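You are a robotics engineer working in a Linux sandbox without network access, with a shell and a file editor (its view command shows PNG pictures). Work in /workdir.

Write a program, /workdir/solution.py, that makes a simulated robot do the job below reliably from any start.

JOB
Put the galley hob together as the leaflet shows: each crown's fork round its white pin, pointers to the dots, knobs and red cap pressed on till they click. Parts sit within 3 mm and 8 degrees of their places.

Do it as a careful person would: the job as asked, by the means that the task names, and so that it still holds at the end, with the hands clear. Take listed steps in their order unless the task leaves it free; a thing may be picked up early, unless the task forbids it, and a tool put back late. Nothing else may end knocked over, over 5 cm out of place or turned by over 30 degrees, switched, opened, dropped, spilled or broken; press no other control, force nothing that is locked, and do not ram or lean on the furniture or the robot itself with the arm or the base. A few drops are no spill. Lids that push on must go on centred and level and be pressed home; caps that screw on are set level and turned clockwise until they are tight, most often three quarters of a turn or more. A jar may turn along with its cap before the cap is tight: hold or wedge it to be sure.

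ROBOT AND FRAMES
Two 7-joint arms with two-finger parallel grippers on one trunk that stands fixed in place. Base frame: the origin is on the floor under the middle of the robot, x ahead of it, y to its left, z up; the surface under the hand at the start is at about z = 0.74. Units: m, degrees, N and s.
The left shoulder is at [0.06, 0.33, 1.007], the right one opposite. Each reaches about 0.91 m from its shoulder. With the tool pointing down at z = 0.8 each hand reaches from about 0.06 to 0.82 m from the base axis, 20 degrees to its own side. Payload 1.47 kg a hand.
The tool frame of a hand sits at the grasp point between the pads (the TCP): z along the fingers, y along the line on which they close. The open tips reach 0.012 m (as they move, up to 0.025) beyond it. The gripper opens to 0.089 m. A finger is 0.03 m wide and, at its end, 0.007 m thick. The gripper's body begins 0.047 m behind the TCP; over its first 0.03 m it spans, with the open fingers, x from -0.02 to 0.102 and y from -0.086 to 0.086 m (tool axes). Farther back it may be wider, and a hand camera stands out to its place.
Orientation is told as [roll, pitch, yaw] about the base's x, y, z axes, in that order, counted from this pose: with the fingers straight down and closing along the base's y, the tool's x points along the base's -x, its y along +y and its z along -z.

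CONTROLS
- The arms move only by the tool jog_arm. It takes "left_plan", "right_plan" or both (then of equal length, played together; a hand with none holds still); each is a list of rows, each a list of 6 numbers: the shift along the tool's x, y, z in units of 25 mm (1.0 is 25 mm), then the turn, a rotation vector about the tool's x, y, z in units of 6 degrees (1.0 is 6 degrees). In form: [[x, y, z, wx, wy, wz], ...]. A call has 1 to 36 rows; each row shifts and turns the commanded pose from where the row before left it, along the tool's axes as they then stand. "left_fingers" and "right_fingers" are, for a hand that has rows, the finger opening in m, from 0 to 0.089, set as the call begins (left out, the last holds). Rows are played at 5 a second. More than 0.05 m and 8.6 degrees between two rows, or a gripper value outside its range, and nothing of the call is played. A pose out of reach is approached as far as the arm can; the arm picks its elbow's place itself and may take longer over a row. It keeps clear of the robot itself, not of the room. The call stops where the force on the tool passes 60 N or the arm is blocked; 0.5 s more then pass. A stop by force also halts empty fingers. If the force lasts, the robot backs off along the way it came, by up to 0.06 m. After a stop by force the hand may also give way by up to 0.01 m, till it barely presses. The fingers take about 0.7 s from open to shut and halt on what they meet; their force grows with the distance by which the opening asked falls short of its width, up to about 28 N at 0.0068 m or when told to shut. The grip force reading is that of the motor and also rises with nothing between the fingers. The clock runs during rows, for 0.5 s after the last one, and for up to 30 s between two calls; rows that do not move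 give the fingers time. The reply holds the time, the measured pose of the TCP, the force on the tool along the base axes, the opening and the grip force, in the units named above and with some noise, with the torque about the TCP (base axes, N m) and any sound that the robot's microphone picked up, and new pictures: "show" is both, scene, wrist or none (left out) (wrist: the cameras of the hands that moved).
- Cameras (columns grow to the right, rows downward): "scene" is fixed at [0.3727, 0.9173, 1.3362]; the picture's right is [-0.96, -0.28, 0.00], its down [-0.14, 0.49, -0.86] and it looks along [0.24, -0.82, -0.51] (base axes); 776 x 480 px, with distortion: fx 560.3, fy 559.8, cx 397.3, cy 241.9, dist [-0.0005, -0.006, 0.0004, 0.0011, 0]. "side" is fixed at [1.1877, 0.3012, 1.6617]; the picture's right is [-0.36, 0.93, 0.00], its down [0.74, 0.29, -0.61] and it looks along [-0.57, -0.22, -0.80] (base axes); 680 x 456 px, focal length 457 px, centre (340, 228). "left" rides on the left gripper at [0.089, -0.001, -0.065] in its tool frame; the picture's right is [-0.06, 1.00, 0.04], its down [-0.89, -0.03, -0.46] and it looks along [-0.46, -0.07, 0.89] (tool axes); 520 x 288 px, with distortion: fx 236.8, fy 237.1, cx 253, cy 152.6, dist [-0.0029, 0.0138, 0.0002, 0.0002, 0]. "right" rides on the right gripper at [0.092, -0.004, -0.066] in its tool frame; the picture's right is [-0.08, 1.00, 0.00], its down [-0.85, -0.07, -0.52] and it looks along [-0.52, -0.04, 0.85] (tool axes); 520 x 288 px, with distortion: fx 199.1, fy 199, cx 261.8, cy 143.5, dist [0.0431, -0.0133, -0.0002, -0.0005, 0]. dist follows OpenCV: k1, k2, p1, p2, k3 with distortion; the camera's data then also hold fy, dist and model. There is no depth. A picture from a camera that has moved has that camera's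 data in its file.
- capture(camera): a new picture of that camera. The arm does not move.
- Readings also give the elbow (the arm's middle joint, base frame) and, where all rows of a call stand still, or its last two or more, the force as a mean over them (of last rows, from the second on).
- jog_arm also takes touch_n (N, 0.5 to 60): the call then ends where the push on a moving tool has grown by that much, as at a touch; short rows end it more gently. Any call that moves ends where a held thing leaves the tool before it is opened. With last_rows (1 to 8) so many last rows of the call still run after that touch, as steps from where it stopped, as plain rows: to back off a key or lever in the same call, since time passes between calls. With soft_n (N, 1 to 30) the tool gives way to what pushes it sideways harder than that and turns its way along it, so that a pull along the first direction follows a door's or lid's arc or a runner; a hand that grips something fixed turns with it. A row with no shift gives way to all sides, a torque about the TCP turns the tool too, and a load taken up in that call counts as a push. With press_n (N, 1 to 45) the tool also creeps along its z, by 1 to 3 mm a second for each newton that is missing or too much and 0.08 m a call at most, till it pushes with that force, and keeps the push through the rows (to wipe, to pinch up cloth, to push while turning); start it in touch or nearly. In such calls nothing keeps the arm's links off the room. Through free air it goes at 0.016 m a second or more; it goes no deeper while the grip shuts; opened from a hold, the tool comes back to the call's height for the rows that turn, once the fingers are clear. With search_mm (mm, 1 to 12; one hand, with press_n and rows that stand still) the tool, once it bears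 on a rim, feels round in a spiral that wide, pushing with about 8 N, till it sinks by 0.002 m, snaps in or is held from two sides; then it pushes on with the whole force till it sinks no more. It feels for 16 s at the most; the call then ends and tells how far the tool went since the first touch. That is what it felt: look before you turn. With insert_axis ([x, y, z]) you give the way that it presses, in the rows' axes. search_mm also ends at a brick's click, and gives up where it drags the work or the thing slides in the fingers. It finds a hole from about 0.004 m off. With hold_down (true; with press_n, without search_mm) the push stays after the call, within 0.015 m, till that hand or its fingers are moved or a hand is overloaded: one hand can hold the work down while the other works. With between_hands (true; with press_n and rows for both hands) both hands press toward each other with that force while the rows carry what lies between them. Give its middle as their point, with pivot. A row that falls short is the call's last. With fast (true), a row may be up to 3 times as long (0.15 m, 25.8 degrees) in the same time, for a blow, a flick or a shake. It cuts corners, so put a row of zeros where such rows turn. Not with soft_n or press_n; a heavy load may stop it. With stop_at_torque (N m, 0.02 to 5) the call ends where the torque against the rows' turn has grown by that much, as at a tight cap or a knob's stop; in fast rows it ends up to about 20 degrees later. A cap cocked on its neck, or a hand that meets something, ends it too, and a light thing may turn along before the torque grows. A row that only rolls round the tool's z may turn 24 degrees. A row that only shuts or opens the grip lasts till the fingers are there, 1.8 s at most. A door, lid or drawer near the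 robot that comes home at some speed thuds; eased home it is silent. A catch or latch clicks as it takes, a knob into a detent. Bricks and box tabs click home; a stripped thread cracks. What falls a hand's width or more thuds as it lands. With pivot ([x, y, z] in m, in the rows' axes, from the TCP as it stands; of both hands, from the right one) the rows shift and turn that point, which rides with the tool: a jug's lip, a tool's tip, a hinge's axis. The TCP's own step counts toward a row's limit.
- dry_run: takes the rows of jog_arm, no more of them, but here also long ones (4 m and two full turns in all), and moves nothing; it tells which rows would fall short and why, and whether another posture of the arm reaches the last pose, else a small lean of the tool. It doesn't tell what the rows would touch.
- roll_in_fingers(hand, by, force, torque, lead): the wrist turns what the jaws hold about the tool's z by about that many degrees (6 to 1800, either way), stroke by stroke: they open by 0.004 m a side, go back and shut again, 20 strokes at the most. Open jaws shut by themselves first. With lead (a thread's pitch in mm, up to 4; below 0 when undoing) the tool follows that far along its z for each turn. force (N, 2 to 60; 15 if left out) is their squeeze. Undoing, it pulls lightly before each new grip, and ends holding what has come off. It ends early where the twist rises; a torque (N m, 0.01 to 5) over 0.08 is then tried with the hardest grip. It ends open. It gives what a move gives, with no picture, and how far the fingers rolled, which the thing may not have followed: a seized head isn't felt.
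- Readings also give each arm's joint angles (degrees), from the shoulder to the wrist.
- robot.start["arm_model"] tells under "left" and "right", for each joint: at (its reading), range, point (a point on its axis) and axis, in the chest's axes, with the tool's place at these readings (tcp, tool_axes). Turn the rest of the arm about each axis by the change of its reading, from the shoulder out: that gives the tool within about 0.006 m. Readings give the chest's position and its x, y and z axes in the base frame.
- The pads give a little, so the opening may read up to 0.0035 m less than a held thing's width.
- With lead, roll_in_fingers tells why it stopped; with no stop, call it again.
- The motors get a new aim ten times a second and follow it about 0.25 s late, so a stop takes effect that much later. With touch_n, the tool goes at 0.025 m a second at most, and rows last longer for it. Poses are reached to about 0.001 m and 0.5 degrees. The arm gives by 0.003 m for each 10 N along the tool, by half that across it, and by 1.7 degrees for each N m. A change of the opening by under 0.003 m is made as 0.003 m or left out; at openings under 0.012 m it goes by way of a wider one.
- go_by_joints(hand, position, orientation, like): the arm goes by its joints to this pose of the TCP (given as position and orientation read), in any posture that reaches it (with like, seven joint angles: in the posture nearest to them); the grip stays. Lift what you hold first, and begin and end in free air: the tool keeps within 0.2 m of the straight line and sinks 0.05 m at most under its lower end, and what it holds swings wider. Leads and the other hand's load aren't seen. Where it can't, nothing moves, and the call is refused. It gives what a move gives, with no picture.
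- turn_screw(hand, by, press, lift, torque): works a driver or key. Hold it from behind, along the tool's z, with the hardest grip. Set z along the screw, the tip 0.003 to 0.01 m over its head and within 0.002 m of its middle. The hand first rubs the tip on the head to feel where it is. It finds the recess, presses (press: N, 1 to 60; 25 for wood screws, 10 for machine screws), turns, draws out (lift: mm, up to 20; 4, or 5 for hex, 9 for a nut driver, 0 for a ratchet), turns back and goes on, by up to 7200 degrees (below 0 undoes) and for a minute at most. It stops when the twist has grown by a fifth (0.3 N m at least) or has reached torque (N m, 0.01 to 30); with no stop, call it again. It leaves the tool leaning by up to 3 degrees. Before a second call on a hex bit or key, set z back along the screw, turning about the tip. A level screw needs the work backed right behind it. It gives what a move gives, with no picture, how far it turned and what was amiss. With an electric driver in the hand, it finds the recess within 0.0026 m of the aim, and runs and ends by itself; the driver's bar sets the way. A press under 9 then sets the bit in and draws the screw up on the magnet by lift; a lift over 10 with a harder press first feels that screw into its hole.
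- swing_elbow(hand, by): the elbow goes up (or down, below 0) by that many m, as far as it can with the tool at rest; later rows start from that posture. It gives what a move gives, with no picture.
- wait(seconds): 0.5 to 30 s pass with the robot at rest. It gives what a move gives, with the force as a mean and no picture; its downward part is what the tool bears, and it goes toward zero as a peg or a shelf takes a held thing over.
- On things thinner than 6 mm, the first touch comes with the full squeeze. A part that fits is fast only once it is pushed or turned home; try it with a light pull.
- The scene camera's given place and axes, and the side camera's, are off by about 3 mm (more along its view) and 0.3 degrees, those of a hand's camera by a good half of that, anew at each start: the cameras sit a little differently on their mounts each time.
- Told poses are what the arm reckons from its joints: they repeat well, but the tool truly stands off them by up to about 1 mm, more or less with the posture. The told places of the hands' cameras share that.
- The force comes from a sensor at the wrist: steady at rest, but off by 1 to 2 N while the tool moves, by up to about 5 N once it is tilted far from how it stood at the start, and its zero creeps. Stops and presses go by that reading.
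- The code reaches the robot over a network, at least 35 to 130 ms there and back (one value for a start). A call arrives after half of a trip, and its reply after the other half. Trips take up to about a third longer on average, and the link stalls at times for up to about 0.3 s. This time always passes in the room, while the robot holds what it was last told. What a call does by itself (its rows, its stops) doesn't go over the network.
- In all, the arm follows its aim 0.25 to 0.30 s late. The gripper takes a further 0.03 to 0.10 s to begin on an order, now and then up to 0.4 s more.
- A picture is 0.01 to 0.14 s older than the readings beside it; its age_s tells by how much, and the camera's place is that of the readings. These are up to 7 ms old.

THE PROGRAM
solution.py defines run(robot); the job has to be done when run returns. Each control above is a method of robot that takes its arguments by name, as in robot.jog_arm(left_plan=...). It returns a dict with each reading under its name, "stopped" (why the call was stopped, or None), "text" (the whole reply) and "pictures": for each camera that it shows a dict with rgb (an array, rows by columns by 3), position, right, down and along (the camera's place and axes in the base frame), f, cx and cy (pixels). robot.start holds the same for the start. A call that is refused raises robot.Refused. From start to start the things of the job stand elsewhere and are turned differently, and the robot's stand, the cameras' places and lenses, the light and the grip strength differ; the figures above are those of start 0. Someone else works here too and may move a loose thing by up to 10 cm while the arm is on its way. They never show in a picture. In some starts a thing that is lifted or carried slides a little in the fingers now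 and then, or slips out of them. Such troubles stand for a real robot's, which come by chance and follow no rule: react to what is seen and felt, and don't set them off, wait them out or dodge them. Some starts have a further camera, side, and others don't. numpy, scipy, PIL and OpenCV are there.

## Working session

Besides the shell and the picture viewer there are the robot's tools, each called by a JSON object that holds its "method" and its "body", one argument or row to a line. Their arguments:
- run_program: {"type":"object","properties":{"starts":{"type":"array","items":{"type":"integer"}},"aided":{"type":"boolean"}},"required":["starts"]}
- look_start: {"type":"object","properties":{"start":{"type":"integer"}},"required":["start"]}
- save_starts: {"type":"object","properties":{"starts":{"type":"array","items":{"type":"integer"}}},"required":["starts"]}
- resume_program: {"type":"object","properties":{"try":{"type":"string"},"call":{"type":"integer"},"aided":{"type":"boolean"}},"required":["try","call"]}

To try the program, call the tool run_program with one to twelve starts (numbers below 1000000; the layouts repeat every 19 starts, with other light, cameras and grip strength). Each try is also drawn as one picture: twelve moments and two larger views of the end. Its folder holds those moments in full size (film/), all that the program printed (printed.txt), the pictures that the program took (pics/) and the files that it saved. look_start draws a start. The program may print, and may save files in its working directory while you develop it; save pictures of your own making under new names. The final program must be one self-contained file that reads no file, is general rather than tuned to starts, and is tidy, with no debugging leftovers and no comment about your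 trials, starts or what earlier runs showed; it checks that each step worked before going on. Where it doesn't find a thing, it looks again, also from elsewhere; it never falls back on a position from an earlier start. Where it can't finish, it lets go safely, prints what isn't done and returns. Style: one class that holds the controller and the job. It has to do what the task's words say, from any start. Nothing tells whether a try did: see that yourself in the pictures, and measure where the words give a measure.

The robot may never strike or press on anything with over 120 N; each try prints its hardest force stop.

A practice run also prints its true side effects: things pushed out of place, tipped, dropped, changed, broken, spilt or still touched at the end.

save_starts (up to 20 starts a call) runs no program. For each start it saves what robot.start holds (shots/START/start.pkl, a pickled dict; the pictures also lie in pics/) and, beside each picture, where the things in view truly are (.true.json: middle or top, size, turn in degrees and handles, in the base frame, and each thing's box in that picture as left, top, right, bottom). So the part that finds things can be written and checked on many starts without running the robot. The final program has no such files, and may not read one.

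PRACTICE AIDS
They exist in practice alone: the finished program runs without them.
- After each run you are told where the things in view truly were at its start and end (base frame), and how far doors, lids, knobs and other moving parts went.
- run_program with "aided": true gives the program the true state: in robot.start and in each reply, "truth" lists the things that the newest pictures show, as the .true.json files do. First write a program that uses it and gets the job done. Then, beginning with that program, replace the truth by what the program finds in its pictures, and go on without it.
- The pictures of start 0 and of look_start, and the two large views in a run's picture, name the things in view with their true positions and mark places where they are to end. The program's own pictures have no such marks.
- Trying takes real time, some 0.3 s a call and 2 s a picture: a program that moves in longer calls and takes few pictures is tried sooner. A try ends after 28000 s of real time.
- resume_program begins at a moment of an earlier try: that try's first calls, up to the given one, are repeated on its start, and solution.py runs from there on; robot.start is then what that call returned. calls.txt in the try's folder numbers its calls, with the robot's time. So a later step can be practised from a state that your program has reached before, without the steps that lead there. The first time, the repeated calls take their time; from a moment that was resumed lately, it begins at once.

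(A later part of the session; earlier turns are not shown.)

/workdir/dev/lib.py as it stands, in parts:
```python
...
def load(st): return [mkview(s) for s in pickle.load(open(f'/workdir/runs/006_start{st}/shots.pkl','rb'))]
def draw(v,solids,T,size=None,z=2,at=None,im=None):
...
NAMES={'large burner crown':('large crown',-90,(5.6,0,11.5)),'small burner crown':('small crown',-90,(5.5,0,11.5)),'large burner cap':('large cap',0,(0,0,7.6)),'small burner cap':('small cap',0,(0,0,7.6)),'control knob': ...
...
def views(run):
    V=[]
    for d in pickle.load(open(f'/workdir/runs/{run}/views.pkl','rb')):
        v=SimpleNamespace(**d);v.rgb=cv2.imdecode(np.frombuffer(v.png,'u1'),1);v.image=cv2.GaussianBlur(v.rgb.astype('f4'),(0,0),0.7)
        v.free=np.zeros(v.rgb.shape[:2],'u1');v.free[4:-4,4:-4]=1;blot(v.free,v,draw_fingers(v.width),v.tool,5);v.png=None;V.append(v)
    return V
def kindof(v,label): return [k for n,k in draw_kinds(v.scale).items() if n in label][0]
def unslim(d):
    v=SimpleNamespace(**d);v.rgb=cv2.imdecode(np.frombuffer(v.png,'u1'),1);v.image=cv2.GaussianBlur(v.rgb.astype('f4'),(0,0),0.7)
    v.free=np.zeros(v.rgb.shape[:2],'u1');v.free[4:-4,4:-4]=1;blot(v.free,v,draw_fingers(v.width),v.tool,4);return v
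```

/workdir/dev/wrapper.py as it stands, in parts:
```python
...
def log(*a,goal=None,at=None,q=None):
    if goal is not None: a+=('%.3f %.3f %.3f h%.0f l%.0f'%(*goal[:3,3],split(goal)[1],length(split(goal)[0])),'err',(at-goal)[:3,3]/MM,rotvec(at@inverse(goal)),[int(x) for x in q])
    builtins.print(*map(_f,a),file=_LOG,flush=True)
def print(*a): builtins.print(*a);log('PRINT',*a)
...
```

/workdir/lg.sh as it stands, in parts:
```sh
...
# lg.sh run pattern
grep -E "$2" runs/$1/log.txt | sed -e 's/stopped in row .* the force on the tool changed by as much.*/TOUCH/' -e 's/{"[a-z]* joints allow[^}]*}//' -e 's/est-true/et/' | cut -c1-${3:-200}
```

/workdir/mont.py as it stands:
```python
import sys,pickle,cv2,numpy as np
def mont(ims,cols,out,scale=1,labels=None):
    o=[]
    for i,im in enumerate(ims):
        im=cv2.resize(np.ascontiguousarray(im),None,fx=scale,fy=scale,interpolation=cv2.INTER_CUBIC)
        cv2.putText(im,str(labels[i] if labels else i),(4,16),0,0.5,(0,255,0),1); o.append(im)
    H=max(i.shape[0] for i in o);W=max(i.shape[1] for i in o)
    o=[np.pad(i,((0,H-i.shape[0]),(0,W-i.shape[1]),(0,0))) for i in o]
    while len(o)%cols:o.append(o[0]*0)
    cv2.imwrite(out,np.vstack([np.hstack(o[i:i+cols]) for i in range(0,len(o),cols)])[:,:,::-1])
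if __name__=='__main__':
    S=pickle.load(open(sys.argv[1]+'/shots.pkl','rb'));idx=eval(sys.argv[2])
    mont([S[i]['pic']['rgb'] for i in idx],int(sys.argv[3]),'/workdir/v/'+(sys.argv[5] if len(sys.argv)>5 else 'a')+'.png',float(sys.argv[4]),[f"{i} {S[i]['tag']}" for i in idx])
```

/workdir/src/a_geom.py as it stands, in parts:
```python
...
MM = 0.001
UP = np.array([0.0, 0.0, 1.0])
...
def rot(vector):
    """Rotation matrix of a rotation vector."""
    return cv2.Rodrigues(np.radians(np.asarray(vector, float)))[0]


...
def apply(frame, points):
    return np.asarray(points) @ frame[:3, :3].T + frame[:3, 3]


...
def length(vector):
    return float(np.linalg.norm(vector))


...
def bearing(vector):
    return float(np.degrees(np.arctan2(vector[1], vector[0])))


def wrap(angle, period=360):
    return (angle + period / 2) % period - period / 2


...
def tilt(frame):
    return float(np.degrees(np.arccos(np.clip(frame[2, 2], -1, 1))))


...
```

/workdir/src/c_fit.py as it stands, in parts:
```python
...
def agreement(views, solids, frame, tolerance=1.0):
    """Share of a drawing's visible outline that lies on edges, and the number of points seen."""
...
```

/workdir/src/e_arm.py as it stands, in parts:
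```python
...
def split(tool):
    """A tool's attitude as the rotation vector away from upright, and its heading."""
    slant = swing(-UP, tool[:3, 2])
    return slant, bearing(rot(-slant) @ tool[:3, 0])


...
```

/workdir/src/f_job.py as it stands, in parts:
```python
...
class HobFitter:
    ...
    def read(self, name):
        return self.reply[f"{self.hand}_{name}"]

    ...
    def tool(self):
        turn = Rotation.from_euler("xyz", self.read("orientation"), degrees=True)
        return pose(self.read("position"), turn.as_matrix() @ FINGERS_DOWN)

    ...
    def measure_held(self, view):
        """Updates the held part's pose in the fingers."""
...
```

```bash
cd /workdir && cat > ctx.sh <<'EOF'
#!/bin/bash
# ctx.sh run pattern before after [nth] [extra exclusion]
grep -vE "^ +view|^match|go_by${6:+|$6}" runs/$1/log.txt > /tmp/ctx.txt
n=$(grep -nE "$2" /tmp/ctx.txt | sed -n "${5:-1}p" | cut -d: -f1)
sed -n "$((n-$3)),$((n+$4))p" /tmp/ctx.txt | sed -e 's/stopped in row//' -e 's/est-true/et/' -e 's/ jog_arm//' -e 's/^ *//' -e '/^move\|^stop/s/ \[[^[]*\] \[[^[]*\]$//' | cut -c1-170
EOF
chmod +x ctx.sh
./ctx.sh 011_start4 "PRINT small cap" 3 2 1 "  move"; echo; ./ctx.sh 011_start7 "PRINT small cap" 6 0; echo;  ./ctx.sh 011_start8 "PRINT large cap: it did" 58 28 1 "  move|press_n|  stop|  hob|TOUCH" | awk 'NR>22'
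```

```text
measured small cap left <0.6716 0.3970 0.7457 b5.7 t0.0> 0.83 et [-0.36 0.96 0.74] tilt 0/0
plan small cap left 300 0 False <-0.0850 -0.0453 0.0000 b-15.0 t0.0> 4.28 4.37
last look [-0.44 -2.59 -0.02] 0.05
PRINT small cap: it has been moved
measured small cap left <0.6554 0.3435 0.7462 b-32.8 t0.0> 0.82 et [0.39 0.52 1.17] tilt 0/0
plan small cap left 330 24 True <0.0301 -0.0905 0.0166 b0.0 t0.0> 2.86 2.86

joint et [-0.25 0.28 0.16] tilt 1/0
move 0.585 0.378 0.766 h-81 l1 err [-0.37 0.77 -0.32]
gripped -0.22 [-0.10 -0.10 0.10]
move 0.585 0.379 0.786 h-81 l1 err [-0.31 0.15 -0.90]
move 0.584 0.379 0.845 h-81 l1 err [-0.40 0.10 0.20]
call 121 363.9 {'show': 'wrist'}  7 (left hand): the held thing left the tool 
PRINT small cap: it slipped out of the fingers
sed: invalid option -- '4'
Usage: sed [OPTION]... {script-only-if-no-other-script} [input-file]...

  -n, --quiet, --silent
                 suppress automatic printing of pattern space
      --debug
                 annotate program execution
  -e script, --expression=script
                 add the script to the commands to be executed
  -f script-file, --file=script-file
                 add the contents of script-file to the commands to be executed
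  --follow-symlinks
                 follow symlinks when processing in place
  -i[SUFFIX], --in-place[=SUFFIX]
                 edit files in place (makes backup if SUFFIX supplied)
  -l N, --line-length=N
                 specify the desired line-wrap length for the 'l' command
  --posix
                 disable all GNU extensions.
  -E, -r, --regexp-extended
                 use extended regular expressions in the script
                 (for portability use POSIX -E).
  -s, --separate
                 consider files as separate rather than as a single,
                 continuous long stream.
      --sandbox
                 operate in sandbox mode (disable e/r/w commands).
  -u, --unbuffered
                 load minimal amounts of data from the input files and flush
                 the output buffers more often
  -z, --null-data
                 separate lines by NUL characters
      --help     display this help and exit
      --version  output version information and exit

If no -e, --expression, -f, or --file option is given, then the first
non-option argument is taken as the sed script to interpret.  All
remaining arguments are names of input files; if no input files are
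specified, then the standard input is read.

GNU sed home page: <https://www.gnu.org/software/sed/>.
General help using GNU software: <https://www.gnu.org/gethelp/>.
```

```bash
cd /workdir && ./ctx.sh 011_start8 "measured large cap" 0 44 1 "  move|press_n|  stop|  hob|TOUCH"
```

```text
measured large cap right <0.5695 -0.4802 0.7438 b-89.8 t0.0> 0.87 et [0.47 -0.19 -0.20] tilt 0/1
plan large cap right 180 -24 True <0.0302 0.0908 0.0167 b0.0 t0.0> 3.24 3.24
last look [-0.07 -0.37 0.10] 0.95
joint et [0.44 -0.30 0.11] tilt 0/1
gripped -0.94 [0.00 0.30 0.20]
in hand 0.53 [-0.83 0.55 -0.29 0.02 1.30 0.09] 0.67 [-0.38 -0.07 3.41 0.01 7.46 -0.85]
held et [0.89 0.32 3.56] tilt 8/0
in hand 0.56 [-0.31 0.26 -0.40 0.02 -0.10 -0.05] 0.47 [-0.43 0.27 -0.57 0.01 -0.44 -0.29]
held et [0.22 0.10 3.89] tilt 0/7
entry et [0.17 0.10 2.99] tilt 0/7
touched [-0.22 -0.11 6.58] [-0.30 0.40 0.60] et [0.40 0.42 -3.19] tilt 0/7
searched [-1.32 -0.81 4.28] [0.90 0.80 0.50] et [1.40 1.42 -0.19] tilt 0/1
in hand 0.22 [-0.09 -0.10 -0.19 -0.02 -0.01 0.11] 0.51 [0.63 0.07 1.40 -0.00 8.73 0.79]
held et [-0.88 0.87 3.88] tilt 9/0
in hand 0.56 [-0.28 -0.10 -0.53 0.03 -0.90 -0.32] 0.64 [-3.85 -0.23 2.44 0.01 -0.68 -1.59]
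held et [3.01 0.18 4.40] tilt 1/9
entry et [3.84 -0.11 4.73] tilt 0/8
touched [-0.41 -0.72 6.87] [1.20 0.10 -1.20] et [4.23 0.14 -3.15] tilt 0/7
searched [-1.51 -2.62 4.87] [6.20 5.60 0.50] et [5.23 2.14 -0.15] tilt 0/1
in hand 0.41 [-0.77 0.08 -0.50 0.01 0.67 -0.12] 0.47 [-1.59 -0.10 -1.61 -0.01 -0.14 1.80]
held et [4.05 0.08 6.42] tilt 1/1
in hand 0.57 [-0.25 -0.20 -0.25 -0.02 -0.04 0.19] 0.50 [0.10 -0.10 -1.69 0.00 -1.66 -0.04]
held et [4.30 -0.00 6.84] tilt 0/0
entry et [4.76 -0.15 7.01] tilt 0/1
touched [1.39 -0.30 11.6] [1.30 0.10 -0.10] et [3.13 0.10 -4.99] tilt 0/1
searched [4.89 1.00 6.89] [-0.20 -0.40 0.00] et [0.13 -0.90 0.01] tilt 0/1
PRINT large cap: it did not go into its seat
measured large cap right <0.5702 -0.4790 0.7442 b-87.1 t0.0> 0.89 et [0.19 0.01 0.26] tilt 0/1
plan large cap right 180 -24 True <0.0302 0.0908 0.0167 b0.0 t0.0> 2.97 2.97
last look [-0.19 0.19 -0.24] 0.95
joint et [0.09 0.07 -0.05] tilt 0/1
gripped -0.94 [0.40 0.40 -0.20]
call 111 333.2 {'touch_n': 7}  7 (right hand): the held thing left the tool 
PRINT large cap: it slipped out of the fingers
measured large cap right <0.5679 -0.4801 0.7439 b-115.4 t0.0> 0.87 et [0.86 -0.10 -0.07] tilt 0/1
plan large cap right 210 -24 True <0.0302 0.0908 0.0167 b-30.0 t0.0> 3.08 3.08
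last look [0.14 -0.23 0.05] 0.94
joint et [0.96 -0.16 0.11] tilt 0/1
gripped -0.94 [0.00 0.10 -0.30]
in hand 0.83 [0.01 -0.04 -0.26 -0.02 0.39 0.12] 0.74 [0.23 -0.02 -0.50 0.00 0.63 0.34]
held et [0.36 0.28 0.40] tilt 0/1
entry et [-0.56 0.84 0.59] tilt 0/0
touched [0.22 1.15 -0.04] [-0.10 0.60 0.50] et [0.11 -0.74 -0.07] tilt 0/0
measured large cap right <0.7214 0.0333 0.8054 b121.3 t0.0> 0.88 et [0.41 0.31 -0.56] tilt 0/0
SEATED? large cap [0.38 0.75 -0.76] 0.02 0
```

```bash
cd /workdir && cat > /tmp/s1.py <<'EOF'
exec(open('/workdir/dev/lib.py').read())
ims=[]
V=views('011_start8')
H=[v for v in V if v.held=='large cap']
for v in (H[0],H[2],H[4],H[-1]):
    k=kindof(v,v.held);T=v.tool@v.in_hand
    ims.append(draw(v,k.solids,T,size=170,z=2))
V=views('011_start4')
S=[v for v in V if v.frames.get('left pan support') is not None and not v.held]
v=min(S,key=lambda v:length(v.tool[:3,3]-v.frames['left pan support'][:3,3]));k=kindof(v,'pan support')
ims.append(draw(v,k.solids,v.frames['left pan support'],size=170,z=2,at=apply(v.frames['left pan support'],[0,0.04,0.04])))
v=[v for v in V if v.held=='left pan support'][0]
ims.append(draw(v,[],v.tool@v.in_hand,size=170,z=2,at=apply(v.tool@v.in_hand,[0,0.04,0.04])))
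im=np.vstack([np.hstack(ims[:3]),np.hstack(ims[3:])]);cv2.imwrite('v/a.png',im[...,::-1])
EOF
python3 /tmp/s1.py
```

```text
(no output)
```

View /workdir/v/a.png

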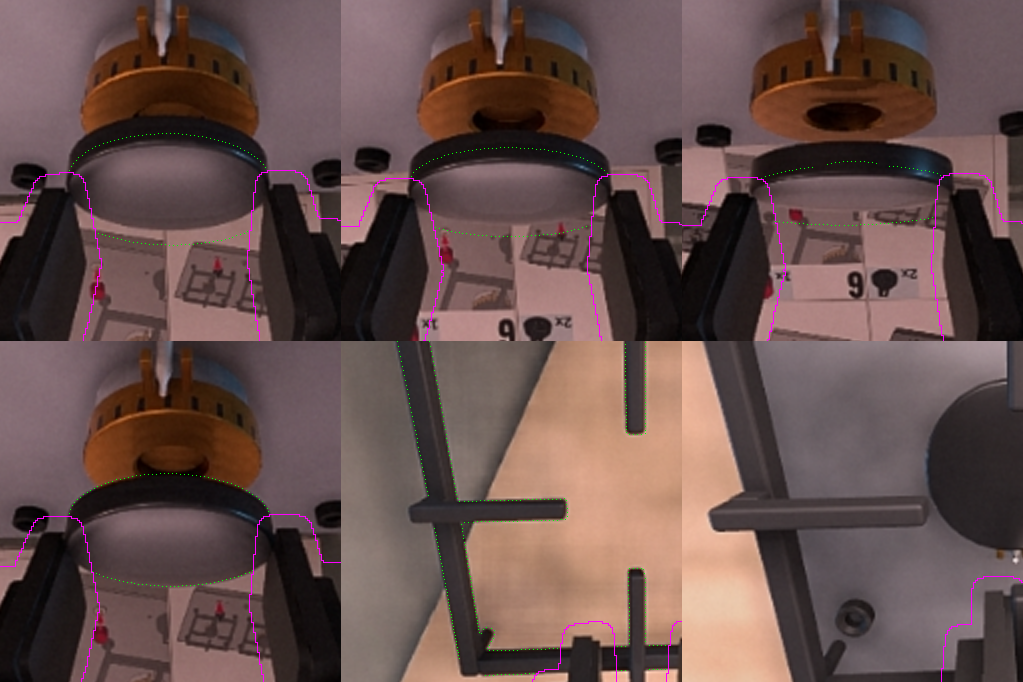

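```bash
cd /workdir && cat > dev/t6.py <<'EOF'
# in-hand benchmark: t6.py [build] [list]
exec(open('/workdir/dev/lib.py').read())
import os
def truth_error(*a):return ''
def tr(v,k,T):
    C=[t for t in v.truth or [] if NAMES.get(t['name'],[0])[0]==k.name]
    if not C:return None
    _,dy,c=NAMES[C[0]['name']];p=apply(T,np.array(c)*MM*v.scale);t=min(C,key=lambda t:length(p-t['centre']))
    return (np.array(t['centre'])-p)/MM,t['tilt'],wrap(t['yaw']+dy-bearing(T[:3,0]),k.symmetry) if k.symmetry else 0
if 'build' in sys.argv:
    C=[]
    for f in sorted(glob.glob('runs/0*/views.pkl')):
        D=pickle.load(open(f,'rb'))
        for i,d in enumerate(D):
            if d['held'] and d['truth'] and not D[i-1]['held']:C.append((f.split('/')[1],i,d))
    pickle.dump(C,open('dev/held.pkl','wb'))
R={}
for run,i,d in pickle.load(open('dev/held.pkl','rb')):
    v=unslim(d);k=kindof(v,v.held);a=tr(v,k,v.tool@v.in_hand)
    if a is None or length(a[0])>25:continue
    if run<'011' and k.family in('knob','button'):continue
    class J(HobFitter): tool=v.tool
    j=J(SimpleNamespace(start={}));j.held=SimpleNamespace(kind=k,frame=None);j.in_hand=v.in_hand
    try:j.measure_held(v)
    except RuntimeError:pass
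    T=v.tool@j.in_hand;b=tr(v,k,T);s=agreement([v],k.solids,T,1.3)[0]
    R.setdefault(k.name,[]).append([*(b[0]@rot(UP*split(v.tool)[1])),b[2],s])
    if length(a[0])>2.2 and 'list' in sys.argv or length(b[0])>2.2 or abs(tilt(T)-b[1])>3:print(run,i,k.name,'lean %.0f'%length(split(v.tool)[0]),'slid',a[0]@rot(UP*split(v.tool)[1]),a[1],'%.1f'%a[2],'| left',b[0],'tilt %.0f yaw %.1f s %.2f'%(tilt(T),b[2],s))
for n,r in R.items():r=np.array(r);print(n,len(r),np.median(r,0),r.std(0),'min s %.2f'%r[:,4].min())
EOF
python3 dev/t6.py build list
```

```text
007_start0 53 small cap lean 8 slid [-1.3  -0.45 -0.9 ] 26 0.0 | left [ 0.38 -0.55 -1.26] tilt 10 yaw 0.0 s 0.70
008_start2 62 large cap lean 0 slid [ 0.75  0.11 -2.16] 1 0.0 | left [-0.38  0.11 -0.31] tilt 1 yaw 0.0 s 0.91
008_start2 83 pan support lean 8 slid [-5.5  -0.14 -7.6 ] 11 -0.1 | left [-0.04  0.56 -0.34] tilt 11 yaw -0.1 s 0.83
011_start6 47 large cap lean 0 slid [-0.05 -0.35 -2.71] 1 0.0 | left [-0.28 -0.36 -1.43] tilt 1 yaw 0.0 s 0.68
011_start6 55 small cap lean 16 slid [-0.93  0.13 -0.02] 1 0.0 | left [ 1.68  1.03 -2.27] tilt 2 yaw 0.0 s 0.79
011_start6 90 knob lean 0 slid [ 0.04  1.11 -4.64] 2 -0.1 | left [-1.76  1.16 -1.77] tilt 1 yaw 0.4 s 0.87
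011_start7 26 large crown lean 0 slid [ 0.26  0.48 -2.68] 0 -2.9 | left [-0.55  0.1   0.05] tilt 1 yaw 0.6 s 0.78
011_start7 81 pan support lean 1 slid [ -2.73  10.08 -15.09] 19 0.7 | left [ -3.32  10.52 -15.12] tilt 1 yaw 0.7 s 0.09
011_start8 34 small crown lean 24 slid [-0.66 -0.96 -0.32] 4 3.0 | left [ 0.07 -0.87  0.01] tilt 1 yaw 1.5 s 0.74
011_start8 42 large cap lean 24 slid [ 0.45  0.62 -5.41] 0 0.0 | left [-0.89 -0.32 -3.56] tilt 8 yaw 0.0 s 0.67
011_start8 91 pan support lean 0 slid [-1.24 -0.52 -2.86] 3 0.3 | left [-0.65 -0.41 -0.27] tilt 3 yaw 0.1 s 0.87
011_start9 95 pan support lean 16 slid [-9.99  0.15 -5.22] 11 0.1 | left [-0.1   1.42  3.23] tilt 10 yaw 0.0 s 0.57
011_start9 101 pan support lean 8 slid [-3.74  1.18 -5.05] 11 0.5 | left [0.1  1.   1.92] tilt 12 yaw 0.4 s 0.86
011_start9 107 pan support lean 8 slid [-3.25  0.08 -5.89] 11 0.6 | left [0.86 0.02 1.45] tilt 11 yaw 0.4 s 0.86
011_start9 113 pan support lean 8 slid [-3.5   0.24 -6.31] 11 0.4 | left [0.55 0.18 1.49] tilt 11 yaw 0.5 s 0.87
011_start9 119 pan support lean 8 slid [-3.7   1.09 -5.93] 11 0.5 | left [0.12 1.   1.95] tilt 11 yaw 0.5 s 0.87
011_start9 125 pan support lean 8 slid [-2.82  0.7  -6.46] 11 0.5 | left [0.78 0.97 1.9 ] tilt 11 yaw 0.5 s 0.87
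011_start9 131 pan support lean 8 slid [-3.99  1.31 -6.1 ] 11 0.6 | left [0.3  1.1  1.49] tilt 11 yaw 0.5 s 0.87
011_start9 137 pan support lean 8 slid [-2.95  0.79 -5.81] 11 0.6 | left [0.95 0.88 1.84] tilt 11 yaw 0.6 s 0.87
011_start9 143 pan support lean 8 slid [-3.91  1.32 -5.04] 11 -0.4 | left [0.41 1.02 2.  ] tilt 12 yaw -0.4 s 0.87
011_start9 152 pan support lean 7 slid [-3.75  0.89 -5.32] 11 0.1 | left [0.33 0.86 2.05] tilt 11 yaw 0.1 s 0.87
011_start9 158 pan support lean 8 slid [-2.96  0.65 -5.52] 11 0.1 | left [0.71 0.91 2.22] tilt 11 yaw 0.2 s 0.87
small crown 18 [ 0.42 -0.04  0.22  0.2   0.71] [0.47 0.56 0.74 0.98 0.05] min s 0.62
large cap 21 [-0.05  0.02 -0.31  0.    0.89] [0.41 0.35 1.02 0.   0.1 ] min s 0.66
small cap 19 [-0.26  0.04 -0.58  0.    0.89] [0.79 0.43 0.8  0.   0.07] min s 0.70
pan support 35 [0.3  0.18 0.05 0.09 0.87] [0.76 1.81 2.84 0.3  0.14] min s 0.09
large crown 19 [ 0.05  0.02 -0.39  0.23  0.77] [0.45 0.34 0.54 1.09 0.06] min s 0.60
knob 8 [-0.07 -0.56 -0.22  0.05  0.86] [0.67 0.75 0.64 0.41 0.01] min s 0.84
red cap 4 [-0.51 -0.    0.39  0.    0.91] [0.44 0.32 0.62 0.   0.04] min s 0.84
```

```bash
cd /workdir && grep -h "calibrated" runs/011_start9/log.txt | cut -c1-150; grep -h "SEATED" runs/011_start9/log.txt | tail -3; for s in 4 6 8 10; do echo == $s; grep -hE "SEATED|pressed|on top" runs/011_start$s/log.txt | sed -e 's/^ *//' -e 's/SEATED? //' -e 's/pressed/p/' -e 's/ -1.00\]/]/' | tr '\n' ';' ; echo; done
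```

```text
calibrated left [1.08 -3.92 0.74 -0.01 0.13 -0.08 -0.10 2.33 -1.45 -2.91 -0.11 0.06 0.01] [1.02]
calibrated right [2.24 -2.91 1.82 0.01 -0.04 -0.03 -0.06 1.37 -1.43 2.22 0.05 0.15 0.05] [1.02 1.02]
calibrated right [0.26 0.14 -0.24 -0.01 -0.09 0.01 0.24 1.27 -1.37 1.82 0.00 0.15 0.02] [1.02]
calibrated left [-0.87 -0.84 -2.34 0.02 0.07 -0.13 0.09 2.67 -1.83 -2.18 -0.11 -0.04 0.06] [1.02 1.02]
  SEATED? left pan support [-10.2 0.26 0.18] 0.05 0.13
  SEATED? left pan support [-15.6 -2.53 0.09] 0.06 -0.40
  SEATED? left pan support [-10.4 -0.54 0.22] 0.16 -0.01
== 4
large crown [-0.47 0.06 -0.67] 0.12 -1.27;small crown [-0.87 0.33 -0.64] 0.10 0.41;large cap [0.78 0.71 -0.86] 0.12 0;small cap [0.42 0.50 2.51] 0.12 0;left pan support [0.47 0.32 -0.50] 0.15 -0.02;right pan support [-0.64 -0.56 -0.32] 0.14 0.22;p 12 False [0.10 -0.20 -0.40] [-0.80 0.70 12.8] [-0.27 0.13];p 26 True [-0.60 -0.10 -1.70] [-3.80 1.20 28.7] [-0.31 0.16];left knob [0.25 -0.33 -0.70] 0.11 1.60;p 12 True [-0.30 -0.10] [-3.80 -1.70 14.3] [-0.28 -0.12 -1.00];right knob [-0.16 -0.47 -0.68] 0.10 0.02;p 12 False [0.00 0.00 -0.30] [-4.00 -3.30 13.9] [-0.26 -0.15];p 26 False [-1.10 -1.50 -5.30] [3.30 2.80 22.0] [-0.41 -0.30];red cap [-0.26 0.33 0.56] 2.13 0;on top [0.56 0.09 1.14];p 12 False [-0.50 -0.10 -0.20] [-0.80 -0.50 12.7] [-0.26 -0.15];p 26 False [-0.80 -0.40 -0.80] [-1.50 -0.80 27.5] [-0.29 -0.18];p 36 True [-1.20 -0.70 -2.00] [-3.20 -2.10 37.9] [-0.33 -0.19];red cap [-0.14 0.06 -0.60] 0.33 0;
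== 6
large crown [-0.74 -0.12 -0.05] 0.04 0.81;small crown [-0.66 0.25 0.13] 0.05 0.26;large cap [0.50 -0.54 -0.28] 0.05 0;small cap [0.49 -0.21 0.33] 0.05 0;left pan support [0.24 -0.33 -0.24] 0.22 0.17;right pan support [0.69 0.29 -0.43] 0.25 0.01;p 12 False [0.20 -0.10 -0.20] [-3.00 0.10 12.5] [-0.29 0.06];p 26 False [-0.40 -0.20 -0.30] [0.20 0.40 27.3] [-0.43 0.07];p 36 True [-0.90 0.10 -1.50] [-2.50 0.70 40.1] [-0.43 0.08];left knob [-0.08 -0.12 -0.55] 0.05 2.03;p 12 False [-0.80 -0.40 -0.20] [0.20 0.00 12.1] [-0.24 -0.17];p 26 False [-0.90 -0.10 -0.60] [-2.40 -3.60 27.9] [-0.24 -0.17];p 36 True [-1.40 -0.40 -2.30] [0.20 -0.30 36.1] [-0.29 -0.25];right knob [-0.01 0.07 -0.01] 0.06 -0.49;p 12 False [-0.10 0.00 -0.30] [-0.80 -0.90 13.1] [-0.22 -0.20];p 26 False [-1.10 -1.10 -5.30] [1.90 1.70 22.4] [-0.26 -0.24];red cap [-0.29 -0.36 1.04] 1.10 0;on top [0.86 -0.06 0.23];p 12 False [-0.50 -0.40 -0.20] [0.60 -0.30 11.8] [-0.22 -0.20];p 26 False [-0.10 -0.70 -0.70] [-1.70 -2.00 27.3] [-0.20 -0.21];p 36 True [-0.70 -1.10 -1.60] [-1.80 -1.80 36.4] [-0.23 -0.26];red cap [-0.33 0.07 -0.56] 1.66 0;
== 8
large crown [0.67 -0.19 -1.18] 0.02 0.26;small crown [0.25 0.03 -0.51] 0.03 1.29;large cap [0.38 0.75 -0.76] 0.02 0;small cap [-0.32 -0.01 -0.45] 0.02 0;left pan support [0.79 -0.39 -0.21] 0.10 0.02;right pan support [-0.82 -0.58 0.01] 0.08 0.08;p 12 False [-0.30 0.20 -0.40] [0.70 -0.10 12.1] [-0.26 0.14];p 26 True [-0.70 0.40 -1.60] [-2.70 2.00 28.3] [-0.23 0.14];left knob [-0.08 -0.15 0.03] 0.07 0.90;p 12 False [-0.10 0.10 -0.30] [-1.50 -1.00 13.5] [-0.28 -0.10];p 26 True [-1.00 0.30 -1.40] [-0.50 0.00 28.7] [-0.35 -0.15];right knob [0.13 0.04 -0.24] 0.03 0.04;p 12 True [-0.30 -0.70 -1.60] [-2.20 -2.60 13.9] [-0.27 -0.14];red cap [-0.21 0.01 -0.51] 0.62 0;
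== 10
large crown [0.17 0.13 -0.54] 0.09 -0.02;small crown [0.58 0.48 -0.26] 0.08 0.55;large cap [0.78 -0.18 -0.80] 0.08 0;small cap [-0.32 0.15 -0.36] 0.08 0;left pan support [0.68 -0.49 -0.38] 0.05 0.21;right pan support [0.38 0.27 -0.10] 0.13 -0.02;p 12 False [-0.20 0.00 -0.30] [0.50 0.10 12.4] [-0.25 0.17];p 26 False [-0.20 -0.30 -0.10] [-1.50 2.10 27.5] [-0.23 0.17];p 36 False [-0.40 0.20 -0.70] [-1.10 0.70 36.3] [-0.26 0.22];p 45 True [-0.50 -0.20 -1.70] [-2.30 2.60 4.50] [-0.27 0.23];left knob [-0.06 -0.51 -0.09] 0.05 0.57;p 12 False [0.00 -0.10 -0.10] [-1.80 -1.40 13.8] [-0.30 -0.05];p 26 True [-0.60 -0.50 -1.70] [-1.00 0.90 27.8] [-0.38 -0.11];right knob [-0.02 0.19 -0.31] 0.08 -0.32;p 12 False [-0.20 0.10 -0.20] [0.30 -0.70 11.9] [-0.28 -0.10];p 26 True [-0.20 -0.30 -3.80] [-1.60 -1.00 25.5] [-0.27 -0.13];red cap [0.27 -0.33 0.01] 3.12 0;
```

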